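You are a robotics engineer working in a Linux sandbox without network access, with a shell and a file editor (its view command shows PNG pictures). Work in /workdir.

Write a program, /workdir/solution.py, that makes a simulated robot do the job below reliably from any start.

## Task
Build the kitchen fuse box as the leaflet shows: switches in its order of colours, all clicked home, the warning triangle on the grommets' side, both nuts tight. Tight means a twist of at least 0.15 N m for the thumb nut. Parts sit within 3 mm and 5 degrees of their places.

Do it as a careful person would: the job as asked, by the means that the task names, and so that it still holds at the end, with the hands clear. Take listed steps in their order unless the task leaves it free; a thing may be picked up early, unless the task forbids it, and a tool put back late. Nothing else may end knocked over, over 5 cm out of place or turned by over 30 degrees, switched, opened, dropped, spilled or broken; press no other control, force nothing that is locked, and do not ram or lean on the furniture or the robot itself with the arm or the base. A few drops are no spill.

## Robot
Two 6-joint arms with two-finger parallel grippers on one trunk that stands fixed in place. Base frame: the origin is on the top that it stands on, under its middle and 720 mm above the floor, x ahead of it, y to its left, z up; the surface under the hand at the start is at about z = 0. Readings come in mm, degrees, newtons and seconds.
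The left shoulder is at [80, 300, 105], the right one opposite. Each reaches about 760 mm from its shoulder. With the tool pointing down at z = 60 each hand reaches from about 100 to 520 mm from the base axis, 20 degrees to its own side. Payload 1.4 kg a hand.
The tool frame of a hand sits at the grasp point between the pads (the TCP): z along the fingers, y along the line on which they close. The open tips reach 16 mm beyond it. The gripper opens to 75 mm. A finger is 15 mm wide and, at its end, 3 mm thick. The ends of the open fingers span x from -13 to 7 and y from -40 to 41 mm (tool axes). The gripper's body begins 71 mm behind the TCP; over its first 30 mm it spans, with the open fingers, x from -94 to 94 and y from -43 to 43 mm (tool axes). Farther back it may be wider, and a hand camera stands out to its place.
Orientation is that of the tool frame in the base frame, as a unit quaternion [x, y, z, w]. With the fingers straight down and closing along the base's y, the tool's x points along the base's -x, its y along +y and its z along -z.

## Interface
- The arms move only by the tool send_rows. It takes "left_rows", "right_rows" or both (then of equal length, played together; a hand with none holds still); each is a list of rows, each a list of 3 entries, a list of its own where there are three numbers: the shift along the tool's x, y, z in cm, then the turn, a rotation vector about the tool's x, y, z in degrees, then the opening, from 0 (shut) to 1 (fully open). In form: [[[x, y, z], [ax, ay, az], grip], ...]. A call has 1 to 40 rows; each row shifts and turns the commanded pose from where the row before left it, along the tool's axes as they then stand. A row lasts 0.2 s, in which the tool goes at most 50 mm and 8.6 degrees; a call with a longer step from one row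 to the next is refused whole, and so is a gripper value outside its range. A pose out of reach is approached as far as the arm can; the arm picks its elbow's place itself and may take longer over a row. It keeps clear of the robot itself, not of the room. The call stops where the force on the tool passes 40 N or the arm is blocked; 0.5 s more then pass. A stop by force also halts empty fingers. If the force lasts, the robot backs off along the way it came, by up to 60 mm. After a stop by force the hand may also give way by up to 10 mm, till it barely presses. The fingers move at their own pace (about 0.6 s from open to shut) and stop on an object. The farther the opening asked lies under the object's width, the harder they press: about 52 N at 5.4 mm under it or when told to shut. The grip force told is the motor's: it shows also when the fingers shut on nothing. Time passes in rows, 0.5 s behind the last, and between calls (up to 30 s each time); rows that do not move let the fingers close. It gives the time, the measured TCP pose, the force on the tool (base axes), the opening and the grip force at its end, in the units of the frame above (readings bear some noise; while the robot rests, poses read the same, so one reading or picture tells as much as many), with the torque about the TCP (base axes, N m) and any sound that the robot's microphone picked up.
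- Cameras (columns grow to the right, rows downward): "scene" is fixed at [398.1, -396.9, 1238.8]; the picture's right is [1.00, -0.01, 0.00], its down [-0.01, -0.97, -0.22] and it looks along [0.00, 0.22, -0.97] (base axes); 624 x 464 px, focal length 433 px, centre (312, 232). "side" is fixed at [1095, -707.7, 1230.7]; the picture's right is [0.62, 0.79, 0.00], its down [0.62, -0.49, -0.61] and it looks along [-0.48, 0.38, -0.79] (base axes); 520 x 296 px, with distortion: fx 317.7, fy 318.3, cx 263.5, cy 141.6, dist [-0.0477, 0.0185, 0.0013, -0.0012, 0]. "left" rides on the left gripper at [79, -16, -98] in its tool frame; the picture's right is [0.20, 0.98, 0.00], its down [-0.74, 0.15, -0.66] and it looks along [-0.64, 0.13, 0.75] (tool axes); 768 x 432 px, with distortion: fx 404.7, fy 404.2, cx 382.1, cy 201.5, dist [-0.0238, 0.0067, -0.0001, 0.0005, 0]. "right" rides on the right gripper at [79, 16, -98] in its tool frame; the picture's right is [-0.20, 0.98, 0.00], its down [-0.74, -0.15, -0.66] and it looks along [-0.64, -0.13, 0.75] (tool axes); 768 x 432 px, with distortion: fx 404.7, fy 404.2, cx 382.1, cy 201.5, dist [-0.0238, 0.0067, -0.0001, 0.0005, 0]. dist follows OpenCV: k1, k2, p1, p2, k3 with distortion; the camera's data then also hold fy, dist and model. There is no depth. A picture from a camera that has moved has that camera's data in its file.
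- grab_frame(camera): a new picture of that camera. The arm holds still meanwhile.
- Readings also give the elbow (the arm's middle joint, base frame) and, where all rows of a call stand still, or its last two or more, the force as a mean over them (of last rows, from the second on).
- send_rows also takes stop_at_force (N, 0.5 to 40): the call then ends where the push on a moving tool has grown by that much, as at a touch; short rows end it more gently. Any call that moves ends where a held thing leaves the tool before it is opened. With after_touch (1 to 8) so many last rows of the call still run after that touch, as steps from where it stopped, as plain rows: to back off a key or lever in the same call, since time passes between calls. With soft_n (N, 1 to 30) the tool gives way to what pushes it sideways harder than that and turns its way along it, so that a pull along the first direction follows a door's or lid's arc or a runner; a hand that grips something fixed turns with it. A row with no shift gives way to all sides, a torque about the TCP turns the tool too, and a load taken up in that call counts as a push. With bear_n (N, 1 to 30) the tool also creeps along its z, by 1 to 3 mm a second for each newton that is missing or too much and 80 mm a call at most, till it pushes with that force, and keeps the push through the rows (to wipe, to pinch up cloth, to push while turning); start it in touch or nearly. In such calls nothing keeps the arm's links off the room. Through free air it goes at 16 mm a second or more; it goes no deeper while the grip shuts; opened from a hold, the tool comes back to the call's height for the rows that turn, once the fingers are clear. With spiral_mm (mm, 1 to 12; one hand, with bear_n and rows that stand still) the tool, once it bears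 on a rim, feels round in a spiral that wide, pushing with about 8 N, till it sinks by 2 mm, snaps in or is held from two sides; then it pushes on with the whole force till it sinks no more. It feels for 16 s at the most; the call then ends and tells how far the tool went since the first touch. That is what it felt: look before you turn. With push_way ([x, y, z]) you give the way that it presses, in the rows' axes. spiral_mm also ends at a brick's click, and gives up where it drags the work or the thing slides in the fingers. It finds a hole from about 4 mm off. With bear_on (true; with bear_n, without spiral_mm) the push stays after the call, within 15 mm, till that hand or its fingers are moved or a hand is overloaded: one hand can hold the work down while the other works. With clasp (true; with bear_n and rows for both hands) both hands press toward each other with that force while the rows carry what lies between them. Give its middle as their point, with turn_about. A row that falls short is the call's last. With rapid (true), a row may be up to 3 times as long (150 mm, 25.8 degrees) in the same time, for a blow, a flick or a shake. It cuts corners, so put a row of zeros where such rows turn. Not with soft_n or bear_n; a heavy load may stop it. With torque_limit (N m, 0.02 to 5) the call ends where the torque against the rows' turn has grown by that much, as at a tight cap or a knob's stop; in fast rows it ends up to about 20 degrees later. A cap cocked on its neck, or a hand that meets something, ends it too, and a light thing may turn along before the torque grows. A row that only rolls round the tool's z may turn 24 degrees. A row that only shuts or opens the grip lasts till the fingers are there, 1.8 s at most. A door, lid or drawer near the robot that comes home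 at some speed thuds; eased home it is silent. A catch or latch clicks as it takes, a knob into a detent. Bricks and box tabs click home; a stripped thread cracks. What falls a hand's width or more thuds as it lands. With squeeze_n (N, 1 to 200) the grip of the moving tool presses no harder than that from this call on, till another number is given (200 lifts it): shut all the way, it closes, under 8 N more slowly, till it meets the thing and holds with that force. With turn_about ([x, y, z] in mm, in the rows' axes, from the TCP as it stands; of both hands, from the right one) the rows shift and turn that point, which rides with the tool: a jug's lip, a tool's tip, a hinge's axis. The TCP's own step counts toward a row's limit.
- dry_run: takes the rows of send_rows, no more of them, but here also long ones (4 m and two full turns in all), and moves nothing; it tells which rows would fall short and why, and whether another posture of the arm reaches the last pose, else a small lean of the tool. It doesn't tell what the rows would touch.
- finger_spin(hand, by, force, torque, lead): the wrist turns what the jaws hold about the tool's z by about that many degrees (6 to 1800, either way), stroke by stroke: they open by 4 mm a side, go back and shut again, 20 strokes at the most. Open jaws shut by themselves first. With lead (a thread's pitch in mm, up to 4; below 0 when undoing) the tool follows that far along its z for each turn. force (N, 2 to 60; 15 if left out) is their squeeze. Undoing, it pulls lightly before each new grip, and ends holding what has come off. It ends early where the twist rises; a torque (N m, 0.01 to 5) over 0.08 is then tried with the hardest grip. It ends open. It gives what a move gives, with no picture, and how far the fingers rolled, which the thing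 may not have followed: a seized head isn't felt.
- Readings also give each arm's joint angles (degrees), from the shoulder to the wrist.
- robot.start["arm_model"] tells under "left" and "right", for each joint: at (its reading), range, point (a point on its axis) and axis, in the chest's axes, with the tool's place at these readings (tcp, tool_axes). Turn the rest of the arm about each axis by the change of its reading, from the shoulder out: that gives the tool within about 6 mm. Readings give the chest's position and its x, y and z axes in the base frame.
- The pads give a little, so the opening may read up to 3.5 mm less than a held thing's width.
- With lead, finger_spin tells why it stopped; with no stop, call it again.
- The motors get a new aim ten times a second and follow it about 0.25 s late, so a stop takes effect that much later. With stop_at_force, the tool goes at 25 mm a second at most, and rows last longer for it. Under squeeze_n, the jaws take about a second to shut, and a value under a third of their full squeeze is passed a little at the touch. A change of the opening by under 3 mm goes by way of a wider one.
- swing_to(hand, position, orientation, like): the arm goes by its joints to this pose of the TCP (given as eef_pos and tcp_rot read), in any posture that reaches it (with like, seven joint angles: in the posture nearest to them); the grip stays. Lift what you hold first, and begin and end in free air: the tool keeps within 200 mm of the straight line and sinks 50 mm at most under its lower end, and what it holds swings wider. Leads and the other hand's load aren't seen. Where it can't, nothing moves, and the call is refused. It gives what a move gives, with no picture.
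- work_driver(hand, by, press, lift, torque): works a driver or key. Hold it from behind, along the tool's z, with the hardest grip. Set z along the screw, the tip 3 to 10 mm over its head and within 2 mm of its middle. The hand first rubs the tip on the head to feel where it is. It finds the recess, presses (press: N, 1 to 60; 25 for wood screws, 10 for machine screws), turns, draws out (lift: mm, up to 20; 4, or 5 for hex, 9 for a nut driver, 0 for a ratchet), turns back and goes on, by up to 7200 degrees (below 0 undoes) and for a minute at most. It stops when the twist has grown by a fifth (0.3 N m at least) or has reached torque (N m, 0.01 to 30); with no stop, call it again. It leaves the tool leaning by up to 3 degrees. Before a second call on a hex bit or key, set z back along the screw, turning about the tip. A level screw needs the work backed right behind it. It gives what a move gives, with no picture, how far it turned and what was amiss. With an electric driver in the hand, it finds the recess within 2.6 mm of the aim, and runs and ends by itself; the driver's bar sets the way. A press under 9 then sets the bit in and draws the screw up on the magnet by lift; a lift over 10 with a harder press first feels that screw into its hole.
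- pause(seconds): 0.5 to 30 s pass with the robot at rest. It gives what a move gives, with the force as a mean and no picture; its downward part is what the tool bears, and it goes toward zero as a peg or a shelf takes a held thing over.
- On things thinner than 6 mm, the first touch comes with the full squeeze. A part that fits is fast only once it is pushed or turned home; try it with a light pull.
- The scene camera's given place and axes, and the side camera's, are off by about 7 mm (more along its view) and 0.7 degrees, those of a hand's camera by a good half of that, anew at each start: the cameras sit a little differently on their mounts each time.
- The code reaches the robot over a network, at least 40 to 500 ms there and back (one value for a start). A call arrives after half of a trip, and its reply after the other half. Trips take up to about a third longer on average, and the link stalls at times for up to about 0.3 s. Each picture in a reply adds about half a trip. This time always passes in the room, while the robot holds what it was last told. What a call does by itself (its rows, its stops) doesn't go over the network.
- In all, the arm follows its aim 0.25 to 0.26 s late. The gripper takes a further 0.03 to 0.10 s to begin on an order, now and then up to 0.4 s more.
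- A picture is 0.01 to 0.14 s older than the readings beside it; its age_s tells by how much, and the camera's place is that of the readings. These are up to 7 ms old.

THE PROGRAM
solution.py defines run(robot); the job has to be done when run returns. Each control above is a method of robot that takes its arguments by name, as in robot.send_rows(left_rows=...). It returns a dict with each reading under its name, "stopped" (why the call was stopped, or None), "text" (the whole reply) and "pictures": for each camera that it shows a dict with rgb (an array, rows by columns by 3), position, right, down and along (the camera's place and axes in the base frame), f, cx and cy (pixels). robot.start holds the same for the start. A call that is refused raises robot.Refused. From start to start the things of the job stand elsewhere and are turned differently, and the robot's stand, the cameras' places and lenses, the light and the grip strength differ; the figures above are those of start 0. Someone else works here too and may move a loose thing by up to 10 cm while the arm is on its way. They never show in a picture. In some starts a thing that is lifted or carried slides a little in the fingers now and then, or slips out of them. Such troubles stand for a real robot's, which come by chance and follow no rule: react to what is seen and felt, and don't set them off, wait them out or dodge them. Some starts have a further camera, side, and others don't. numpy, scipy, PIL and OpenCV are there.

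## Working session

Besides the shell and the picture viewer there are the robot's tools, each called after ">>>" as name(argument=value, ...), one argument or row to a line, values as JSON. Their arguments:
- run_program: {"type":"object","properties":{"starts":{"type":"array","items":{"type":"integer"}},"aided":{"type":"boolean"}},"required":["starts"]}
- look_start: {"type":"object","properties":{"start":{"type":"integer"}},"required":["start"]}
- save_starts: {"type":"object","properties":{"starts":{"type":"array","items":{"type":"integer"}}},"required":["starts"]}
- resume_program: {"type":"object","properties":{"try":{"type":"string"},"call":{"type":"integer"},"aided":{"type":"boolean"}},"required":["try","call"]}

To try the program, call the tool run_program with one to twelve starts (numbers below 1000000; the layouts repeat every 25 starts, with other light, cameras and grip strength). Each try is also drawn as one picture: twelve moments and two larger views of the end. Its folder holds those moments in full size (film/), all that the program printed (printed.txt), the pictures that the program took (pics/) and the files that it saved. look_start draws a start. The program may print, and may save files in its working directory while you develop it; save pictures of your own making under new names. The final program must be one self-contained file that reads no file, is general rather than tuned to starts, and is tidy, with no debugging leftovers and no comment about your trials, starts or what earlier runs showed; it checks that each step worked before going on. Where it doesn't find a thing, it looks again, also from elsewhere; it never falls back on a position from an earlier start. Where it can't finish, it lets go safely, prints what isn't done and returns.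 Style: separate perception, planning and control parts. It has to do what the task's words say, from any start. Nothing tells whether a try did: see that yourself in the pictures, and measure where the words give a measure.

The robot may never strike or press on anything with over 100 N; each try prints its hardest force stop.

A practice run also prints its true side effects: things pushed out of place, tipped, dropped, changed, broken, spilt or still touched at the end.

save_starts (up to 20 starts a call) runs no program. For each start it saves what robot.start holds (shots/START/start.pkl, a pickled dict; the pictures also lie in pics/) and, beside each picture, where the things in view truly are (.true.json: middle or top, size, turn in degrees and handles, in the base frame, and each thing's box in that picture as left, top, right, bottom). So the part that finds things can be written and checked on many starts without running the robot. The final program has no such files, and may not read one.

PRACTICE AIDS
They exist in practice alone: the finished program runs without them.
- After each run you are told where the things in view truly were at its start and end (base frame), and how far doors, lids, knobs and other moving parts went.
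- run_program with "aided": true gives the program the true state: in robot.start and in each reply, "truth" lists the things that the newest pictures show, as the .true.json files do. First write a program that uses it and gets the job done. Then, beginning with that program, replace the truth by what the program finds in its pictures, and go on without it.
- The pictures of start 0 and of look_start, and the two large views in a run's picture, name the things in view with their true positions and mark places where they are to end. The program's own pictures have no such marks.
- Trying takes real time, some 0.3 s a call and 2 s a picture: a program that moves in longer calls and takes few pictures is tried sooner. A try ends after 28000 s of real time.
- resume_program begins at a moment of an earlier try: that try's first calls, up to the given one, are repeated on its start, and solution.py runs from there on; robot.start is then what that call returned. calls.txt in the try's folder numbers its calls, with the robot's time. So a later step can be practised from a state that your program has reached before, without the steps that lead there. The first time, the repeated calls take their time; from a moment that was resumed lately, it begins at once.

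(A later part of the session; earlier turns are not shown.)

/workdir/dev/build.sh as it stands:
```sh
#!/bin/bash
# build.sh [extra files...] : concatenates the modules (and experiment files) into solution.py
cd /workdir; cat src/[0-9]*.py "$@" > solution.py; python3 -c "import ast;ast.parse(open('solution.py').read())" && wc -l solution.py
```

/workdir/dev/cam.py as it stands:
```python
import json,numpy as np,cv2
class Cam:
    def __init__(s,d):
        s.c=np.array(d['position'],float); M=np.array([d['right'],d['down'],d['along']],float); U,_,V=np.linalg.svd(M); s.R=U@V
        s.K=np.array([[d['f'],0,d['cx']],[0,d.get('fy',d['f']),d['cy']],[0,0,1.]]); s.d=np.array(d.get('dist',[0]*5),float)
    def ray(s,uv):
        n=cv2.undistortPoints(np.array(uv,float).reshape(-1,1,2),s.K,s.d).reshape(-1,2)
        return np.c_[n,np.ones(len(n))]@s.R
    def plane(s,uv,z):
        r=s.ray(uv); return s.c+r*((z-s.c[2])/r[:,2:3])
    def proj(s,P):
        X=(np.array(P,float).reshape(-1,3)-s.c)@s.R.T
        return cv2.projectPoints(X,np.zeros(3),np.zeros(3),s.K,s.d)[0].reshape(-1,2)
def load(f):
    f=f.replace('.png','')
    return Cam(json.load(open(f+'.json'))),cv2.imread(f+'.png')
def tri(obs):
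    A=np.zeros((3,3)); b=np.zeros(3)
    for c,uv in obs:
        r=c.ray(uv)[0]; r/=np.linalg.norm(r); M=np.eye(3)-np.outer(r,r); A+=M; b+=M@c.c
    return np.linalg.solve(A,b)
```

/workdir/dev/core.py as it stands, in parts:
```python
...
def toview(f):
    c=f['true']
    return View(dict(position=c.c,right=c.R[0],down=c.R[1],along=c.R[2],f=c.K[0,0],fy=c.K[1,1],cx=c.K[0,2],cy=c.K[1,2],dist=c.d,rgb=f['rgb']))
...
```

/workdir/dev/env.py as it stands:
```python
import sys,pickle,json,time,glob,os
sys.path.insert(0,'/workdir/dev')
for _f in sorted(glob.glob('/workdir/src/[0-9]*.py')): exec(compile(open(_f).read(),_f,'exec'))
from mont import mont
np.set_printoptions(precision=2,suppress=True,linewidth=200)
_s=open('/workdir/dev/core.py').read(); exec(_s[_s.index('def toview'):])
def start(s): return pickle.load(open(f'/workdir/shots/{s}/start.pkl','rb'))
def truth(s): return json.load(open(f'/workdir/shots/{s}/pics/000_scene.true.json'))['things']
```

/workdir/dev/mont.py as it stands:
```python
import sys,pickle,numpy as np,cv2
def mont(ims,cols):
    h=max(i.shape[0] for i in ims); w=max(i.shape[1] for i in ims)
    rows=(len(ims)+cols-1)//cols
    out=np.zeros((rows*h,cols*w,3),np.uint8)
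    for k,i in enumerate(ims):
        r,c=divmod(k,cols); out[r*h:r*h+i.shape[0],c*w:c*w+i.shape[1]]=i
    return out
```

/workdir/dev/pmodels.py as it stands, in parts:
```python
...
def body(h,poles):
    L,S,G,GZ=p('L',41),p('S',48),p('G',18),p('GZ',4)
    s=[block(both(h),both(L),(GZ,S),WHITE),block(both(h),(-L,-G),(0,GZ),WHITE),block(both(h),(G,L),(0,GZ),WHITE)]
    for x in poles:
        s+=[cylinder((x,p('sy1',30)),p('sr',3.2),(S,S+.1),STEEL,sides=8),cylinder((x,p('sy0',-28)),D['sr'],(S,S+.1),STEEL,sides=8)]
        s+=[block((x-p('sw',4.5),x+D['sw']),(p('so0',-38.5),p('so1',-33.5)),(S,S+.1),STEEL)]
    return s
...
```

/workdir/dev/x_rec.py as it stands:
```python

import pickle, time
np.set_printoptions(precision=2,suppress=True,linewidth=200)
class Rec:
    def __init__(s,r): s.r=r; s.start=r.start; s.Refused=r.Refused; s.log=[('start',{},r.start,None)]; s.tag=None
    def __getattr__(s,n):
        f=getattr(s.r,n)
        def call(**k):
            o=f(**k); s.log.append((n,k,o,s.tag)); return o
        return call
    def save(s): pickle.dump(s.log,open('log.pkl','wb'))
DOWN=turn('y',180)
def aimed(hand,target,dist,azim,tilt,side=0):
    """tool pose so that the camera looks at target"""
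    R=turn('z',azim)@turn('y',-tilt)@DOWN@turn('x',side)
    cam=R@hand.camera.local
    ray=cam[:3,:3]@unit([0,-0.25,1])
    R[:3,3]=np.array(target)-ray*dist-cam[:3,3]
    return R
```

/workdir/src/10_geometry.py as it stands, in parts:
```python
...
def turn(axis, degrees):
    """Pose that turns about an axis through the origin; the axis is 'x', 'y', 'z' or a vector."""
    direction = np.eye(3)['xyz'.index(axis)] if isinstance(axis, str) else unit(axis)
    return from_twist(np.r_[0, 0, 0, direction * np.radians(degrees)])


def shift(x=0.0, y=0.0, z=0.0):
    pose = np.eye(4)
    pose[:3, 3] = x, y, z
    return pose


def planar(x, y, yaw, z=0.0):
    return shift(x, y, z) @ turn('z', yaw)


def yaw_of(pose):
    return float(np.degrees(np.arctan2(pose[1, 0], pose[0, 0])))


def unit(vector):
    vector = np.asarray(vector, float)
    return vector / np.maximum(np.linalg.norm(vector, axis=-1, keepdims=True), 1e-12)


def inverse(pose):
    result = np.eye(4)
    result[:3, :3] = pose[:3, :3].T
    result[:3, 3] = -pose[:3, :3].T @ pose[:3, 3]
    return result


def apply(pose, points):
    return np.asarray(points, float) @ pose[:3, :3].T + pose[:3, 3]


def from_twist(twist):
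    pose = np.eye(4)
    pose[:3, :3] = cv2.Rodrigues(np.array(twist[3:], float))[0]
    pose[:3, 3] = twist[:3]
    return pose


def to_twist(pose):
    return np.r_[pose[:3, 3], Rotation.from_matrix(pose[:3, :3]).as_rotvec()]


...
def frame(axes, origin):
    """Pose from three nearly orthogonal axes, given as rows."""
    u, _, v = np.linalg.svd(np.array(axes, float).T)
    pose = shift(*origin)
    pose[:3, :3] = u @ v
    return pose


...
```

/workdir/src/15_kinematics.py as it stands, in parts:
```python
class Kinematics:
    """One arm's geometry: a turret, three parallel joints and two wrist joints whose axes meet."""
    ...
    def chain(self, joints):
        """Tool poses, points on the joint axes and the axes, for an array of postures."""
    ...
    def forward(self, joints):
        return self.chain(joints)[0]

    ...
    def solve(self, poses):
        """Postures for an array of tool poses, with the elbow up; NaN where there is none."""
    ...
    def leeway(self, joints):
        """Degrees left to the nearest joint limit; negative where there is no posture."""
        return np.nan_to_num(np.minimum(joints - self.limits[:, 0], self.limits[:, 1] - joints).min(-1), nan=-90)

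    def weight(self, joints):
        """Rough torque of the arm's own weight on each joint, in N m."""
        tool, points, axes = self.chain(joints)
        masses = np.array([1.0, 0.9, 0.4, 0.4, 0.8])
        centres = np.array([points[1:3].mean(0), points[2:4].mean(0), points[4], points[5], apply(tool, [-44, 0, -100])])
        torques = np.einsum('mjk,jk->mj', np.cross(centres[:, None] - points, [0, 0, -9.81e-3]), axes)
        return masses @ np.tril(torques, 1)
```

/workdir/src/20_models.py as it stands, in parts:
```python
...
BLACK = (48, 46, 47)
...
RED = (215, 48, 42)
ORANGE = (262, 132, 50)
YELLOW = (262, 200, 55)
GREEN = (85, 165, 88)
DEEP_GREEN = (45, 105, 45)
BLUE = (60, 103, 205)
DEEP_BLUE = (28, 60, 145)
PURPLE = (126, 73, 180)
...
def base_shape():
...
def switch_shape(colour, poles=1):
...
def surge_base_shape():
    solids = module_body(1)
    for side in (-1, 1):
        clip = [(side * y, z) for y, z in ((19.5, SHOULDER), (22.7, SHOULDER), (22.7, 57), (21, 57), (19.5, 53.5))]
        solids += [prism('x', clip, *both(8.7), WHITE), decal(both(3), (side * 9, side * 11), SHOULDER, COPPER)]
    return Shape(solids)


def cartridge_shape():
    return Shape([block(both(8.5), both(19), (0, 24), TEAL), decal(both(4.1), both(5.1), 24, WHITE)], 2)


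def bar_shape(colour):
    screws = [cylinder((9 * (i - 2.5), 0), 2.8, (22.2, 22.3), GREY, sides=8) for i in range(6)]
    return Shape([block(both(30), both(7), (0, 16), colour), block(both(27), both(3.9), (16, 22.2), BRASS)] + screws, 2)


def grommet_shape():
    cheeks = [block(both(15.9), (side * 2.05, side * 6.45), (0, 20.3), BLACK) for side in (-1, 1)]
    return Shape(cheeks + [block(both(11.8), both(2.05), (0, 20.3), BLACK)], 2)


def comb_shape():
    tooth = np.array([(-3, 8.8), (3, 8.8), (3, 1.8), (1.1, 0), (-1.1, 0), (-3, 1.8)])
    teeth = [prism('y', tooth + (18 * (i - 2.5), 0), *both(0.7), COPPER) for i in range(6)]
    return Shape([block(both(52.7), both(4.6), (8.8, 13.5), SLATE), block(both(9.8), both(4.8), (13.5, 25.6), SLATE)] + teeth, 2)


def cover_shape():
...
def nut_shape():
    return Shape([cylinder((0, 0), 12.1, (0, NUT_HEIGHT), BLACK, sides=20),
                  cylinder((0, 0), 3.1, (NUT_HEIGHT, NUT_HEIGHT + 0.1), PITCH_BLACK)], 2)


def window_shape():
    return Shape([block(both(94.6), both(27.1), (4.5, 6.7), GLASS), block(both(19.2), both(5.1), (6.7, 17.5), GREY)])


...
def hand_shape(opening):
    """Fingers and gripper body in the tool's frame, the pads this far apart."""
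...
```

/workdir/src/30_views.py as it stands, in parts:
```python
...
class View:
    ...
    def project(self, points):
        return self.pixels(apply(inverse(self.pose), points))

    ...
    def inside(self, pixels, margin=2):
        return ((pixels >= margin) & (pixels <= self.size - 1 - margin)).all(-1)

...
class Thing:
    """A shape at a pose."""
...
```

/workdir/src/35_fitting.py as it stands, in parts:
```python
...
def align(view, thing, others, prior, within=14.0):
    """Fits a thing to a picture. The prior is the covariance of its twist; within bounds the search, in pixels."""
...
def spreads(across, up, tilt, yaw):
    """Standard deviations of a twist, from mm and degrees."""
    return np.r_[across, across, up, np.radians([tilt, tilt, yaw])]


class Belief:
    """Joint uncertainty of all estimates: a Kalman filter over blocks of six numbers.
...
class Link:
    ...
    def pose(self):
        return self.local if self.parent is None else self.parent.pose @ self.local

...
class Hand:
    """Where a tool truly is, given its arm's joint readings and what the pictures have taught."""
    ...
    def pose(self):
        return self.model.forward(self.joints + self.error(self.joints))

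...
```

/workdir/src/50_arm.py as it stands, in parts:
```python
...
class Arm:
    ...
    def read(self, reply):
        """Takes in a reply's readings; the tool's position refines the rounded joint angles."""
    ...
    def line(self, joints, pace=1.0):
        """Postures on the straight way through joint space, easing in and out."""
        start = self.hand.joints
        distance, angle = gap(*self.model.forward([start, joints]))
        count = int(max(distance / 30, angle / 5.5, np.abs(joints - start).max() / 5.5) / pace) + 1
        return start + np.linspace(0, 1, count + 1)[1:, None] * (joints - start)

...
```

```bash
cd /workdir; cat > /tmp/t.py <<'EOF'
exec(open('/workdir/dev/env.py').read())
from scipy.optimize import least_squares
P,C=pickle.load(open('dev/fit1.pkl','rb'))
import cam
F,X,pl=pickle.load(open('runs/006_start0/sfm.pkl','rb')); L=pickle.load(open('runs/006_start0/log.pkl','rb')); st=L[0][2]
shapes=[comb_shape(),grommet_shape(),grommet_shape(),cover_shape(),switch_shape(RED,2),surge_base_shape(),switch_shape(BLACK,2)]+[switch_shape(c) for c in (PURPLE,BLUE,YELLOW,ORANGE,GREEN)]+[cartridge_shape(),bar_shape(DEEP_BLUE),bar_shape(DEEP_GREEN),window_shape(),nut_shape(),nut_shape(),base_shape()]
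T=[Thing(s,p,n) for s,(n,p) in zip(shapes,P.items())]
obs=[]
for k,Tc in C.items():
    f=F[k]; v=toview(f); v.pose=Tc; side=f['h']; h=Hand(Belief(),st,side)
    q=h.model.solve(frame(f['cam'].R,f['cam'].c)@inverse(h.camera.local))
    hand=Thing(hand_shape(75.),Tc@inverse(h.camera.local))
    for i,t in enumerate(T):
        if not v.inside(v.project(t.middle),-30) or np.linalg.norm(t.middle-Tc[:3,3])>480 or (t.middle-Tc[:3,3])@Tc[:3,2]<0: continue
        S=np.diag(spreads(2,2,1,1)**2)
        g=align(v,t,[hand]+[o for o in T if o is not t],S,4)
        if g.good: obs.append((k,side,q,i,inverse(Tc)@t.pose@from_twist(g.twist),g.information))
print(len(obs)); pickle.dump((obs,[t.pose for t in T]),open('dev/obs6.pkl','wb'))
EOF
time python3 /tmp/t.py
cat > dev/t11.py <<'EOF'
exec(open('/workdir/dev/env.py').read())
from scipy.optimize import least_squares
obs,P0=pickle.load(open('/workdir/dev/obs6.pkl','rb')); st=pickle.load(open('/workdir/runs/006_start0/log.pkl','rb'))[0][2]; tr=truth(0)
H={s:Hand(Belief(),st,s) for s in('right','left')}
obs=[o for o in obs if not np.isnan(o[2]).any()]
W=[]
for o in obs:
    I=o[5]; S=np.diag(spreads(.3,.3,.1,.1)**2); I=I@np.linalg.inv(np.eye(6)+S@I); w,V=np.linalg.eigh((I+I.T)/2); W.append(np.sqrt(np.maximum(w,0))[:,None]*V.T)
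G=planar(-3,8.6,-1.37)
NP=34
def run(free,label):
    def unpack(y):
        x=np.zeros((2,NP)); x[:,free]=y[:2*len(free)].reshape(2,-1); return x,y[2*len(free):].reshape(-1,3)
    def res(y,raw=False):
        x,p=unpack(y); P=[planar(a,b,0)@G@shift(z=-P0[i][2,3]*(i>0))@P0[i]@(turn('z',c) if i else turn('y',c)) for i,(a,b,c) in enumerate(p)]
        cams={}; out=[]
        for o,w in zip(obs,W):
            k,side,q,i,rel,_=o; z=x[int(side=='left')]; K=H[side].model
            if k not in cams:
                qq=q+z[:6]+np.r_[0,z[15:19],0]*K.weight(q)+z[28:34]*(q-K.home)/100
                Tm,pts,ax=K.chain(qq); Tm=Tm.copy()
                Tm[:3,3]+=z[22]*unit(pts[2]-pts[1])+z[23]*unit(pts[3]-pts[2])+z[24]*unit(pts[4]-pts[3])+z[25]*ax[1]+z[26]*np.cross(ax[1],ax[0])+z[27]*ax[5]*0
                cams[k]=inverse(shift(*z[12:15])@shift(*K.base)@from_twist(np.r_[0,0,0,np.radians(z[19:21]),0])@shift(*-K.base)@Tm@H[side].camera.local@from_twist(z[6:12]*[1,1,1,.01745,.01745,.01745]))
            out.append(w@to_twist(inverse(rel)@cams[k]@P[i]))
        if raw: return np.array(out),P
        pr=[(apply(P[i],[0,0,13*(i==0)])[:2]-t['centre'][:2])/.5 for i,t in enumerate(tr)]
        return np.r_[np.ravel(out),np.ravel(pr),np.ravel(x/np.r_[[4]*6,[4]*3,[.6]*3,[30]*3,[.4]*4,[1]*3,[5]*6,[2]*6])]
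    r=least_squares(res,np.zeros(2*len(free)+3*len(P0)),loss='soft_l1',max_nfev=8); x,p=unpack(r.x); sd=unpack(np.sqrt(np.diag(np.linalg.inv(r.jac.T@r.jac+1e-6*np.eye(len(r.x))))))[0]
    o,P=res(r.x,True); print(label,'cost',r.cost,'n',len(obs),'median chi',np.median(np.linalg.norm(o,axis=1)))
    print(' truth miss',np.array([apply(P[i],[0,0,13*(i==0)])[:2]-t['centre'][:2] for i,t in enumerate(tr)]).T, 'box',P[-1][:3,3],yaw_of(P[-1]))
    for z,s,side in zip(x,sd,H):
        K=H[side].model; print(side,'off',z[:6],s[:6],'\n  cam',z[6:12],'base',z[12:15],s[12:15],'sag',z[15:19],'\n  tilt',z[19:21],'len',z[22:27],'gear',z[28:])
        print('  home',(shift(*z[12:15])@K.forward(K.home+z[:6]+np.r_[0,z[15:19],0]*K.weight(K.home)))[:3,3]-K.tool[:3,3])
run(list(range(12))+list(range(15,19)),'no base')
run(list(range(19)),'base')
run(list(range(21))+list(range(22,27))+list(range(28,34)),'all')
EOF
time python3 dev/t11.py
```

```text
304
Still running in the background as job /tmp/bash_jobs.1000/ac49bee2461f (pid 2706).
real	0m26.461s
user	0m48.879s
sys	0m0.895s
```

```bash
cat /tmp/bash_jobs.1000/ac49bee2461f/stdout /tmp/bash_jobs.1000/ac49bee2461f/stderr
```

```text
304
no base cost 3278.1858890490294 n 304 median chi 6.110508478612088
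 truth miss [[ 0.69  3.47  5.67  3.96  0.87  1.7  -0.19  1.66  2.42  1.24  2.2   1.83  0.57  3.15  0.21  5.97]
 [-0.23  1.31  9.48  9.32  0.59  0.51 -0.07 -0.04 -0.98  1.07 -0.92  0.72  0.34  7.87  1.27  8.44]] box [ 332.55 -180.84    0.  ] -89.89352110198351
right off [-0.13 -3.93  4.92 -2.3  -0.79  2.2 ] [0.05 0.18 0.84 0.27 0.05 0.62] 
  cam [ 1.16 -1.44  0.74  0.22  0.29 -0.15] base [0. 0. 0.] [0. 0. 0.] sag [ 0.22 -0.61  0.78 -1.66] 
  tilt [0. 0.] len [0. 0. 0. 0. 0.] gear [0. 0. 0. 0. 0. 0.]
  home [1.8  3.29 3.57]
left off [-0.45  0.34  2.44 -1.08 -1.28 -3.67] [0.05 0.09 0.53 0.12 0.03 0.64] 
  cam [ 1.45  0.96 -2.76 -0.04  0.04  0.38] base [0. 0. 0.] [0. 0. 0.] sag [ 0.   -0.33  0.34  0.39] 
  tilt [0. 0.] len [0. 0. 0. 0. 0.] gear [0. 0. 0. 0. 0. 0.]
  home [ 1.66  1.79 -5.39]
base cost 2552.767066548946 n 304 median chi 5.299797481520171
 truth miss [[ 0.08 -0.29 -0.93  0.09 -0.17  0.39 -1.27  0.22  0.39 -0.1   0.67  0.29 -0.39 -0.87 -1.11 -1.35]
 [ 0.51  3.02  2.08  1.8   0.25 -0.17 -0.37  0.04 -0.2   0.79 -0.54  0.29  0.38  1.29  0.51  2.13]] box [ 328.77 -179.95    0.  ] -90.37648939101202
right off [-0.26 -0.64  3.33 -2.52 -0.57  2.3 ] [0.06 0.16 0.59 0.2  0.04 0.61] 
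  cam [ 1.07  0.52 -2.53  0.14  0.2   0.2 ] base [-11.36  -1.49   0.18] [0.41 0.45 2.11] sag [ 0.04 -0.61  0.28  0.17] 
  tilt [0. 0.] len [0. 0. 0. 0. 0.] gear [0. 0. 0. 0. 0. 0.]
  home [-1.53  0.42 -0.52]
left off [-0.39 -0.29  2.78 -0.83 -1.23 -3.75] [0.06 0.1  0.56 0.14 0.03 0.63] 
  cam [ 1.54 -0.06 -1.29 -0.03  0.02  0.34] base [ 0.39 -0.72  0.27] [0.33 0.37 2.48] sag [ 0.04 -0.37  0.47  0.26] 
  tilt [0. 0.] len [0. 0. 0. 0. 0.] gear [0. 0. 0. 0. 0. 0.]
  home [ 0.31  0.86 -3.71]
all cost 1854.0948734980639 n 304 median chi 3.6700571726754534
 truth miss [[-0.09  0.32 -0.03 -0.18  0.06  0.4  -0.77 -0.03  0.29  0.04  0.34  0.01 -0.6  -0.65 -0.24 -2.5 ]
 [-0.58  1.57  3.52  0.15 -0.1  -0.26 -0.29 -0.01  0.05  0.48 -0.24  0.05 -0.17  1.46  0.47  1.89]] box [ 329.57 -179.58    0.  ] -90.10364778592094
right off [-0.32  0.66  0.73 -1.88 -0.93  2.76] [0.07 0.73 0.91 0.46 0.05 0.68] 
  cam [ 1.64 -0.49 -0.26  0.32  0.28 -0.36] base [-9.52 -1.08 -0.79] [0.64 0.48 3.  ] sag [ 0.01 -0.39  0.27 -0.13] 
  tilt [ 0.07 -0.84] len [-2.01 -1.04 -0.25 -1.81 -2.6 ] gear [ 0.53  0.97  0.65 -1.21  0.31 -0.47]
  home [ 3.62  1.91 -1.4 ]
left off [-0.35  0.81 -1.32 -0.11 -1.33 -4.12] [0.07 0.99 1.09 0.39 0.04 0.58] 
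  cam [1.86 0.04 0.21 0.21 0.01 0.03] base [-1.64  0.28 -0.39] [0.43 0.38 3.06] sag [ 0.07  0.19 -0.19  0.01] 
  tilt [ 0.1  -1.21] len [-1.13  0.43  0.35 -0.78 -1.03] gear [-0.96 -0.33  0.32 -1.04 -0.07 -0.49]
  home [ 0.65  1.63 -7.26]

real	0m26.461s
user	0m48.879s
sys	0m0.895s

real	12m9.461s
user	11m56.595s
sys	0m0.263s
```

```bash
cd /workdir
for r in 003 004 005; do echo == $r; head -c 1500 runs/${r}_start0/printed.txt; done; python3 - <<'EOF'
import pickle,numpy as np
B=pickle.load(open('/workdir/dev/boxes.pkl','rb'))
for k in (B if hasattr(B,'keys') else range(len(B))): print(k,np.round(B[k][:2,3]) if np.ndim(B[k])==2 else B[k],end='; ')
EOF
```

```text
== 003
['Refused', '__class__', '__delattr__', '__dict__', '__dir__', '__doc__', '__eq__', '__firstlineno__', '__format__', '__ge__', '__getattr__', '__getattribute__', '__getstate__', '__gt__', '__hash__', '__init__', '__init_subclass__', '__le__', '__lt__', '__module__', '__ne__', '__new__', '__reduce__', '__reduce_ex__', '__repr__', '__setattr__', '__sizeof__', '__static_attributes__', '__str__', '__subclasshook__', '__weakref__', '_answer', '_n', 'start']
right go [ 400 -292  260] err [   5.6    0.4 -108.9] [ 1.1 -1.9 -0.2] None [-3.8, 0.3, -2.0] [0.7, 25.6, 0.0, 66.9, 85.6, 88.9, 0.9] [] 0.8
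t: 0.8
left_eef_pos: [398.3, 291.3, 117.1]
left_tcp_rot: [-0.004, 1.0, -0.01, -0.001]
left_contact_force: [-0.2, 0.8, -0.5]
left_moment: [-0.01, -0.04, 0.0]
left_grip_width: 75.1
left_grasp_force: 0.1
left_joint angles: [0.7, 24.8, 0.0, 76.1, 79.1, 88.8, 1.2]
left_elbow: [189.4, 298.5, 343.0]
right_eef_pos: [405.6, -291.6, 151.1]
right_tcp_rot: [0.002, 1.0, 0.01, 0.017]
right_contact_force: [-3.8, 0.3, -2.0]
right_moment: [0.05, -0.09, 0.01]
right_grip_width: 74.8
right_grasp_force: 0.0
right_joint angles: [0.7, 25.6, 0.0, 66.9, 85.6, 88.9, 0.9]
right_elbow: [194.3, -298.4, 347.0]
right hand out of reach, approached as far as the arm can: row 1 (row 1: joint 4 at its end (1 is at the shoulder); short by 5.0 mm and 0.0 degrees)
right joints allow a turn about the tool's z of: [120.0, -120.0]
chest position: [0.1, -0.1, 105.0]
chest axes: [[1.0, 0.0, 0.0], [0.0, 1.0, 0.0], [0.0, 0.0, 1.0]]
di== 004
right go [ 400 -292  140] err [-7.1  0.5 -2.3] [ 0.9  3.  -0.8] None [4.4, -0.2, 2.8] [0.9, 7.2, 0.0, 93.6, 62.3, 89.2, 0.7] [] 1.3
right go [ 400 -292  270] err [12.6  1.1 -3. ] [ 0.9 -1.9 -0.3] None [0.2, -0.2, -3.1] [1.1, 5.4, 0.0, 68.3, 74.4, 89.3, 0.5] [] 2.5
right go [ 420 -200  270] err [1.1 0.6 0.5] [ 1.1 -0.9  0.1] None [-4.5, -0.7, -5.7] [15.2, 12.2, 0.0, 58.9, 77.8, 89.1, 0.0] [] 4.0
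right go [ 420 -100  270] err [2.2 3.5 4.1] [ 1.3 -1.1  0.7] None [-5.9, -3.7, -6.6] [29.0, 24.4, 0.0, 41.0, 83.0, 89.1, -0.4] [] 5.6
skip [400, 0, 260] 30 -99
skip [500, -20, 250] 40 -99
right go [ 520 -120  250] err [-11.4  -1.    5.7] [0.1 1.1 0.7] None [-2.0, 0.1, 0.0] [21.5, 30.7, 0.0, 39.8, 70.4, 89.3, 0.0] [] 7.1
right go [ 530 -220  250] err [ -0.3   2.4 -10.7] [-0.   2.3  0.3] None [6.9, 1.2, 4.9] [9.8, 27.4, 0.0, 48.8, 66.2, 89.7, 0.2] [] 8.7
right go [ 540 -300  250] err [ -2.2   0.2 -12. ] [ 0.2  2.3 -0.3] None [2.2, -0.1, 1.6] [0.0, 27.3, 0.0, 49.2, 65.7, 90.0, 0.4] [] 10.0
right go [ 400 -250  200] err [13.5 -0.2 -3.4] [ 0.4 -1.  -0.3] None [5.2, 0.9, 3.4] [7.9, 16.3, 0.0, 68.6, 79.0, 89.7, 0.0] [] 11.7
right go [ 400 -150  190] err [-7.3 -3.2 -0.6] [0.3 0.7 0.6] None [-5.4, -3.5, -4.6] [23.6, 19.1, 0.0, 66.5, 79.9, 89.4, -0.6] [] 13.3
right go [380 -50 190] err [1.4 1.4 3. ] [ 1.5 -1.2  0.5] None [-6.8, -4.4, -5.0] [37.8, 29.4, 0.0, 50.7, 83.1, 89.3, -0.6] [] 14.8
right go [ 300 -200  160] err [ 6.9  5.3 -3.4] [ 0.4 -0.2 -0.2] None [3.9, 2.2, 2.4] [22.9, 9.0, 0.0, 87.7, == 005
!! [ 184.72592707 -356.96144701   60.        ] e: [3.6, 0.6, 1.9]
right_moment: [0.05, 0.07, -0.02]
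right_grip_width: 74.8
right_grasp_force: 0.0
right_joint angles: [-21.8, -17.5, 0.0, 132.6, 66.7, 90.2, 0.7]
right_elbow: [7.6, -277.8, 358.1]
right hand out of reach, approached as far as the arm can: row 5 (row 5: the arm would meet the robot's body; short by 8.0 mm and 2.0 degrees)
right joints allow a turn about the tool's z of: [110.0, 0.0]
chest position: [0.1, -0.1, 105.0]
chest axes: [[1.0, 0.0, 0.0], [0.0, 1.0, 0.0], [0.0, 0.0, 1.0]]
!! [ 184.96355026 -359.45012843   60.        ] : [3.7, -0.8, 1.6]
right_moment: [0.07, 0.13, -0.05]
right_grip_width: 74.8
right_grasp_force: 0.0
right_joint angles: [-21.9, -17.5, 0.0, 132.6, 66.0, 90.2, 0.7]
right_elbow: [7.6, -277.8, 358.1]
right hand out of reach, approached as far as the arm can: row 1 (row 1: the arm would meet the robot's body; short by 2.0 mm and 7.0 degrees)
right joints allow a turn about the tool's z of: [110.0, 0.0]
chest position: [0.1, -0.1, 105.0]
chest axes: [[1.0, 0.0, 0.0], [0.0, 1.0, 0.0], [0.0, 0.0, 1.0]]
!! [ 188.59173854 -356.07221152   60.        ] 9, -1.1, 1.9]
right_moment: [-0.08, -0.03, 0.04]
right_grip_width: 74.8
right_grasp_force: 0.0
right_joint angles: [-38.7, -31.9, 0.0, 140.5, 69.8, 90.2, 99.7]
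right_elbow: [-31.6, -227.5, 328.0]
right hand out of reach, approached as far as the arm can: row 1 (row 1: the arm would meet the robot's body; short by 1.0 mm and 6.0 degrees)
right joints allow0 [ 322. -193.]; 1 [ 329. -172.]; 2 [ 343. -179.]; 3 [329. 214.]; 4 [ 350. -101.]; 5 [ 279. -172.]; 6 [ 322. -127.]; 7 [ 336. -179.]; 8 [308. 221.]; 9 [ 350. -193.]; 10 [ 329. -186.]; 11 [329. 129.]; 12 [343.   7.]; 13 [ 322. -179.]; 14 [329. 200.]; 15 [ 343. -165.]; 16 [329. 221.]; 17 [336.  21.]; 18 [315. 120.]; 19 [322. 214.]; 20 [258. 172.]; 21 [329. 108.]; 22 [ 357. -179.]; 23 [ 343. -179.]; 24 [272. -71.]; 
```

View /workdir/runs/010_start0/film.png

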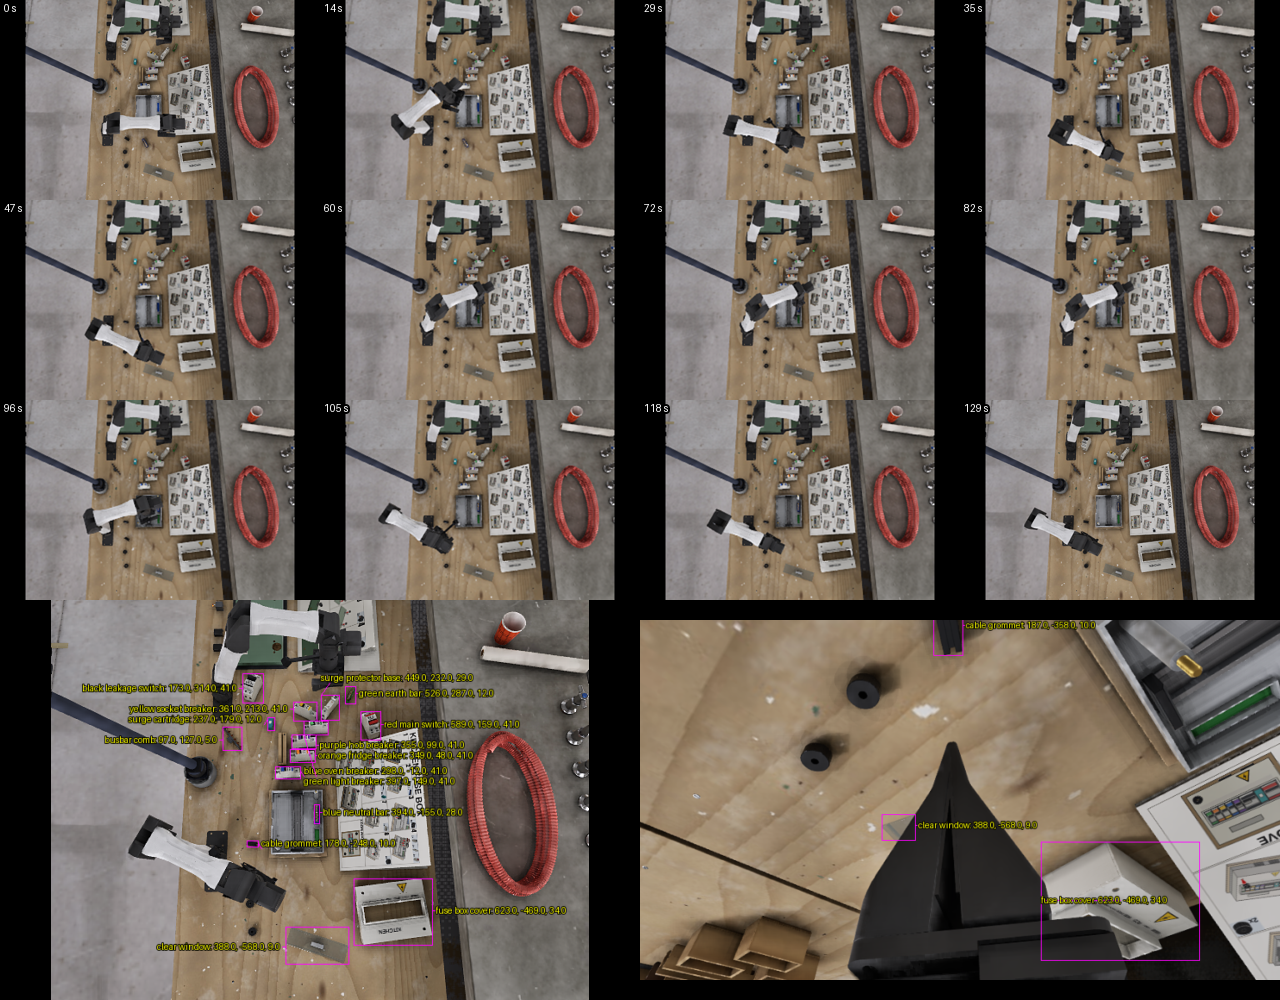

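```bash
cd /workdir; cat > dev/x2.py <<'EOF'
def run(robot):
    r=Rec(robot); rng=np.random.default_rng(1); out=[]
    t0=time.time()
    for side in ('right','left'):
        K=Kinematics(robot.start,side); n=0
        while n<(330 if side=='right' else 120):
            mode=rng.random()
            az=rng.uniform(-110,110) ; roll=rng.uniform(-112,112); tilt=rng.choice([0,0,rng.uniform(-10,35)]); lean=rng.choice([0,rng.uniform(-40,40)])
            R=turn('z',az)@turn('y',-tilt)@turn('x',lean)@turn('z',roll)@DOWN
            z=rng.choice([rng.uniform(15,45),rng.uniform(15,170)]); u=apply(turn('z',az),[1,0,0])
            if mode<.65: pts=[K.base+u*d+[0,0,z] for d in np.arange(250,70,-6)]
            else:
                a=rng.uniform(-100,60)*(1 if side=='right' else -1); u=apply(turn('z',a),[1,0,0]); pts=[u*d+[0,0,z] for d in np.arange(220,40,-6)]
                v=pts[20]-K.base; R=turn('z',np.degrees(np.arctan2(v[1],v[0]))-az)@R
            Ts=np.array([shift(*p)@R for p in pts]); Q=K.solve(Ts); ok=K.leeway(Q)>2
            if not ok[:12].all(): continue
            m=len(ok) if ok.all() else ok.argmin(); Ts,Q=Ts[:m],Q[:m]
            hi=np.array([0,-5,85,70,90,0.]); via=[K.forward(hi)]; hi2=hi.copy(); hi2[[0,5]]=Q[0][[0,5]]
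            via+=[K.forward((hi+hi2)/2),K.forward(hi2),K.forward((hi2+Q[0])/2)]
            rows=[]; cur=K.tool
            for T in via+list(Ts):
                s=to_twist(inverse(cur)@T); rows.append([(s[:3]/10).tolist(),np.degrees(s[3:]).tolist(),1.0 if n%2 else 0.4]); cur=T
            try: o=r.dry_run(**{side+'_rows':rows})
            except robot.Refused as e: print(e); n+=1; continue
            out.append((side,Q,o['text'],rows[0][2])); n+=1
            if n<4: print({k:v for k,v in o.items() if k!='pictures'})
    pickle.dump(out,open('dry.pkl','wb'))
EOF
dev/build.sh dev/x_rec.py dev/x2.py
```

```text
1121 solution.py
```

>>> run_program(
  starts=[0],
  aided=true,
)

```text
start 0: the program ran to its end; ended at 79 s after 450 calls; force stops 0; side effects: none; picture: runs/011_start0/film.png
truly, at the start (base frame, mm): busbar comb middle [97.0, 127.0, 5.0], turned -54.0 degrees; cable grommet middle [178.0, -248.0, 10.0], turned 167.0 degrees; cable grommet middle [187.0, -358.0, 10.0], turned -32.0 degrees; fuse box cover middle [623.0, -469.0, 34.0], turned -174.0 degrees; red main switch middle [589.0, 159.0, 41.0], turned 19.0 degrees; surge protector base middle [449.0, 232.0, 29.0], turned 143.0 degrees; black leakage switch middle [173.0, 314.0, 41.0], turned 157.0 degrees; purple hob breaker middle [355.0, 99.0, 41.0], turned -87.0 degrees; blue oven breaker middle [298.0, -12.0, 41.0], turned -87.0 degrees; yellow socket breaker middle [361.0, 213.0, 41.0], turned -119.0 degrees; orange fridge breaker middle [349.0, 48.0, 41.0], turned -86.0 degrees; green light breaker middle [397.0, 149.0, 41.0], turned -86.0 degrees; surge cartridge middle [237.0, 179.0, 12.0], turned 174.0 degrees; blue neutral bar middle [305.0, -387.0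, 12.0], turned -61.0 degrees; green earth bar middle [526.0, 287.0, 12.0], turned -115.0 degrees; clear window middle [388.0, -568.0, 9.0], turned -18.0 degrees
truly, at the end (base frame, mm): busbar comb middle [97.0, 127.0, 5.0], turned -54.0 degrees; cable grommet middle [178.0, -248.0, 10.0], turned 167.0 degrees; cable grommet middle [187.0, -358.0, 10.0], turned -32.0 degrees; fuse box cover middle [623.0, -469.0, 34.0], turned -174.0 degrees; red main switch middle [589.0, 159.0, 41.0], turned 19.0 degrees; surge protector base middle [449.0, 232.0, 29.0], turned 143.0 degrees; black leakage switch middle [173.0, 314.0, 41.0], turned 157.0 degrees; purple hob breaker middle [355.0, 99.0, 41.0], turned -87.0 degrees; blue oven breaker middle [298.0, -12.0, 41.0], turned -87.0 degrees; yellow socket breaker middle [361.0, 213.0, 41.0], turned -119.0 degrees; orange fridge breaker middle [349.0, 48.0, 41.0], turned -86.0 degrees; green light breaker middle [397.0, 149.0, 41.0], turned -86.0 degrees; surge cartridge middle [237.0, 179.0, 12.0], turned 174.0 degrees; blue neutral bar middle [305.0, -387.0, 12.0], turned -61.0 degrees; green earth bar middle [526.0, 287.0, 12.0], turned -115.0 degrees; clear window middle [388.0, -568.0, 9.0], turned -18.0 degrees
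33: the arm would meet the robot's body; short by 5.0 mm and 0.0 degrees; no clear posture reaches the last pose from here; it does with the tool turned by [-12.0, -3.0, 9.0] degrees about the base axes)", 'truth': [{'name': 'busbar comb', 'centre': [97.0, 127.0, 5.0], 'size': [106.0, 10.0, 26.0], 'yaw': -54.0, 'tilt': 90, 'foot_top_z': [0.0, 10.0]}, {'name': 'cable grommet', 'centre': [178.0, -248.0, 10.0], 'size': [32.0, 13.0, 20.0], 'yaw': 167.0, 'tilt': 0, 'foot_top_z': [0.0, 21.0]}, {'name': 'cable grommet', 'centre': [187.0, -358.0, 10.0], 'size': [32.0, 13.0, 20.0], 'yaw': -32.0, 'tilt': 0, 'foot_top_z': [0.0, 21.0]}, {'name': 'fuse box cover', 'centre': [623.0, -469.0, 34.0], 'size': [210.0, 170.0, 68.0], 'yaw': -174.0, 'tilt': 0, 'foot_top_z': [0.0, 69.0]}, {'name': 'red main switch', 'centre': [589.0, 159.0, 41.0], 'size': [36.0, 82.0, 81.0], 'yaw': 19.0, 'tilt': 0, 'foot_top_z': [0.0, 81.0]}, {'name': 'surge protector base', 'centre': [449.0, 232.0, 29.0], 'size': [18.0, 82.0, 58.0], 'yaw': 143.0, 'tilt': 0, 'foot_top_z': [0.0, 58.0]}, {'name': 'black leakage switch', 'centre': [173.0, 314.0, 41.0], 'size': [36.0, 82.0, 81.0], 'yaw': 157.0, 'tilt': 0, 'foot_top_z': [0.0, 81.0]}, {'name': 'purple hob breaker', 'centre': [355.0, 99.0, 41.0], 'size': [18.0, 82.0, 81.0], 'yaw': -87.0, 'tilt': 0, 'foot_top_z': [0.0, 81.0]}, {'name': 'blue oven breaker', 'centre': [298.0, -12.0, 41.0], 'size': [18.0, 82.0, 81.0], 'yaw': -87.0, 'tilt': 0, 'foot_top_z': [0.0, 81.0]}, {'name': 'yellow socket breaker', 'centre': [361.0, 213.0, 41.0], 'size': [18.0, 82.0, 81.0], 'yaw': -119.0, 'tilt': 0, 'foot_top_z': [0.0, 81.0]}, {'name': 'orange fridge breaker', 'centre': [349.0, 48.0, 41.0], 'size': [18.0, 82.0, 81.0], 'yaw': -86.0, 'tilt': 0, 'foot_top_z': [0.0, 81.0]}, {'name': 'green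 light breaker', 'centre': [397.0, 149.0, 41.0], 'size': [18.0, 82.0, 81.0], 'yaw': -86.0, 'tilt': 0, 'foot_top_z': [0.0, 81.0]}, {'name': 'surge cartridge', 'centre': [237.0, 179.0, 12.0], 'size': [17.0, 38.0, 24.0], 'yaw': 174.0, 'tilt': 0, 'foot_top_z': [0.0, 25.0]}, {'name': 'blue neutral bar', 'centre': [305.0, -387.0, 12.0], 'size': [60.0, 14.0, 23.0], 'yaw': -61.0, 'tilt': 0, 'foot_top_z': [0.0, 23.0]}, {'name': 'green earth bar', 'centre': [526.0, 287.0, 12.0], 'size': [60.0, 14.0, 23.0], 'yaw': -115.0, 'tilt': 0, 'foot_top_z': [0.0, 23.0]}, {'name': 'clear window', 'centre': [388.0, -568.0, 9.0], 'size': [189.0, 54.0, 18.0], 'yaw': -18.0, 'tilt': 0, 'foot_top_z': [0.0, 18.0]}]}
```

```bash
cd /workdir; head -c 2500 runs/011_start0/printed.txt
```

```text
{'stopped': None, 'text': "right hand would fall short: row 4, 5, 6, 7, 8, 9, 10, 11, 12, 13, 14, 15, 16, 17, 18, 19, 20, 21, 22, 23, 24, 25, 26, 27, 28, 29, 30, 31, 32, 33, 34 (row 4: the arm would meet the robot's body; short by 92.0 mm and 14.0 degrees; no clear posture reaches the last pose from here)", 'right hand would fall short': "row 4, 5, 6, 7, 8, 9, 10, 11, 12, 13, 14, 15, 16, 17, 18, 19, 20, 21, 22, 23, 24, 25, 26, 27, 28, 29, 30, 31, 32, 33, 34 (row 4: the arm would meet the robot's body; short by 92.0 mm and 14.0 degrees; no clear posture reaches the last pose from here)", 'truth': [{'name': 'busbar comb', 'centre': [97.0, 127.0, 5.0], 'size': [106.0, 10.0, 26.0], 'yaw': -54.0, 'tilt': 90, 'foot_top_z': [0.0, 10.0]}, {'name': 'cable grommet', 'centre': [178.0, -248.0, 10.0], 'size': [32.0, 13.0, 20.0], 'yaw': 167.0, 'tilt': 0, 'foot_top_z': [0.0, 21.0]}, {'name': 'cable grommet', 'centre': [187.0, -358.0, 10.0], 'size': [32.0, 13.0, 20.0], 'yaw': -32.0, 'tilt': 0, 'foot_top_z': [0.0, 21.0]}, {'name':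 'fuse box cover', 'centre': [623.0, -469.0, 34.0], 'size': [210.0, 170.0, 68.0], 'yaw': -174.0, 'tilt': 0, 'foot_top_z': [0.0, 69.0]}, {'name': 'red main switch', 'centre': [589.0, 159.0, 41.0], 'size': [36.0, 82.0, 81.0], 'yaw': 19.0, 'tilt': 0, 'foot_top_z': [0.0, 81.0]}, {'name': 'surge protector base', 'centre': [449.0, 232.0, 29.0], 'size': [18.0, 82.0, 58.0], 'yaw': 143.0, 'tilt': 0, 'foot_top_z': [0.0, 58.0]}, {'name': 'black leakage switch', 'centre': [173.0, 314.0, 41.0], 'size': [36.0, 82.0, 81.0], 'yaw': 157.0, 'tilt': 0, 'foot_top_z': [0.0, 81.0]}, {'name': 'purple hob breaker', 'centre': [355.0, 99.0, 41.0], 'size': [18.0, 82.0, 81.0], 'yaw': -87.0, 'tilt': 0, 'foot_top_z': [0.0, 81.0]}, {'name': 'blue oven breaker', 'centre': [298.0, -12.0, 41.0], 'size': [18.0, 82.0, 81.0], 'yaw': -87.0, 'tilt': 0, 'foot_top_z': [0.0, 81.0]}, {'name': 'yellow socket breaker', 'centre': [361.0, 213.0, 41.0], 'size': [18.0, 82.0, 81.0], 'yaw': -119.0, 'tilt': 0, 'foot_top_z': [0.0, 81.0]}, {'name': 'orange fridge breaker', 'centre': [349.0, 48.0, 41.0], 'size': [18.0, 82.0, 81.0], 'yaw': -86.0, 'tilt': 0, 'foot_top_z': [0.0, 81.0]}, {'name': 'green light breaker', 'centre': [397.0, 149.0, 41.0], 'size': [18.0, 82.0, 81.0], 'yaw': -86.0, 'tilt': 0, 'foot_top_z': [0.0, 81.0]}, {'name': 'surge cartridge', 'centre': [237.0, 179.0, 12.0], 'size': [17.0, 38.0, 24.0], 'yaw': 174.0, 'tilt': 0, 'foot_top_z': [0.0, 25.0]}, {'name': 'blue neutral bar', 'centre'
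```

```bash
cd /workdir; cat > dev/t12.py <<'EOF'
exec(open('/workdir/dev/env.py').read())
import re
D=pickle.load(open('/workdir/runs/011_start0/dry.pkl','rb')); st=start(0); KK={s:Kinematics(st,s) for s in('right','left')}
good=[];bad=[];import collections; why=collections.Counter()
for side,Q,text,g in D:
    m=re.search(r'short: row ([\d, ]+) \(row (\d+): ([^;]*);',text)
    if not m: good+= [(side,q,g) for q in Q[::-3]]; why['none']+=1; continue
    k=int(m.group(2))-5; why[m.group(3)+(' early' if k<=0 else '')]+=1
    if k>0 and 'body' in m.group(3): bad.append((side,Q[k],g,Q[k-1])); good+=[(side,q,g) for q in Q[:k][::-3]]
print(why,len(good),len(bad)); pickle.dump((good,bad),open('/workdir/dev/body.pkl','wb'))
import matplotlib; matplotlib.use('Agg')
EOF
python3 dev/t12.py 2>&1 | head; cat > /tmp/t.py <<'EOF'
exec(open('/workdir/dev/env.py').read())
good,bad=pickle.load(open('/workdir/dev/body.pkl','rb')); st=start(0); KK={s:Kinematics(st,s) for s in('right','left')}
im=np.full((900,1500,3),255,np.uint8)
for side,q,g,q0 in bad:
    K=KK[side]; T=K.forward(q); p=T[:3,3]; c=apply(T,[85,16 if side=='right' else -16,-110])
    if side=='left': p=p*[1,-1,1]; c=c*[1,-1,1]
    f=lambda p,o:(int(o+250+p[0]*1.5),int(150-p[1]*1.5))
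    col=(0,0,255) if p[2]<45 else (0,160,0) if p[2]<100 else (255,0,0)
    cv2.circle(im,f(p,0),2,col,-1); cv2.line(im,f(p,0),f(p+(c-p)*.15,0),col,1); cv2.circle(im,f(c,700),2,col,-1)
for o in (0,700):
    cv2.circle(im,f([60,-300],o),60,(0,0,0),1); cv2.circle(im,f([0,0],o),60,(0,0,0),1)
cv2.imwrite('/workdir/view/a.png',im)
EOF
python3 /tmp/t.py; python3 - <<'EOF'
import cv2
a=cv2.imread('/workdir/start0/pics/000_side.png'); cv2.imwrite('/workdir/view/b.png',cv2.resize(a[20:200,60:400],None,fx=4,fy=4,interpolation=cv2.INTER_CUBIC))
EOF
```

```text
Counter({"the arm would meet the robot's body": 326, "the arm would meet the robot's body early": 76, 'none': 45, 'the arm would meet the other arm early': 3}) 2652 326
Traceback (most recent call last):
  File "/workdir/dev/t12.py", line 11, in <module>
    import matplotlib; matplotlib.use('Agg')
    ^^^^^^^^^^^^^^^^^
ModuleNotFoundError: No module named 'matplotlib'
```

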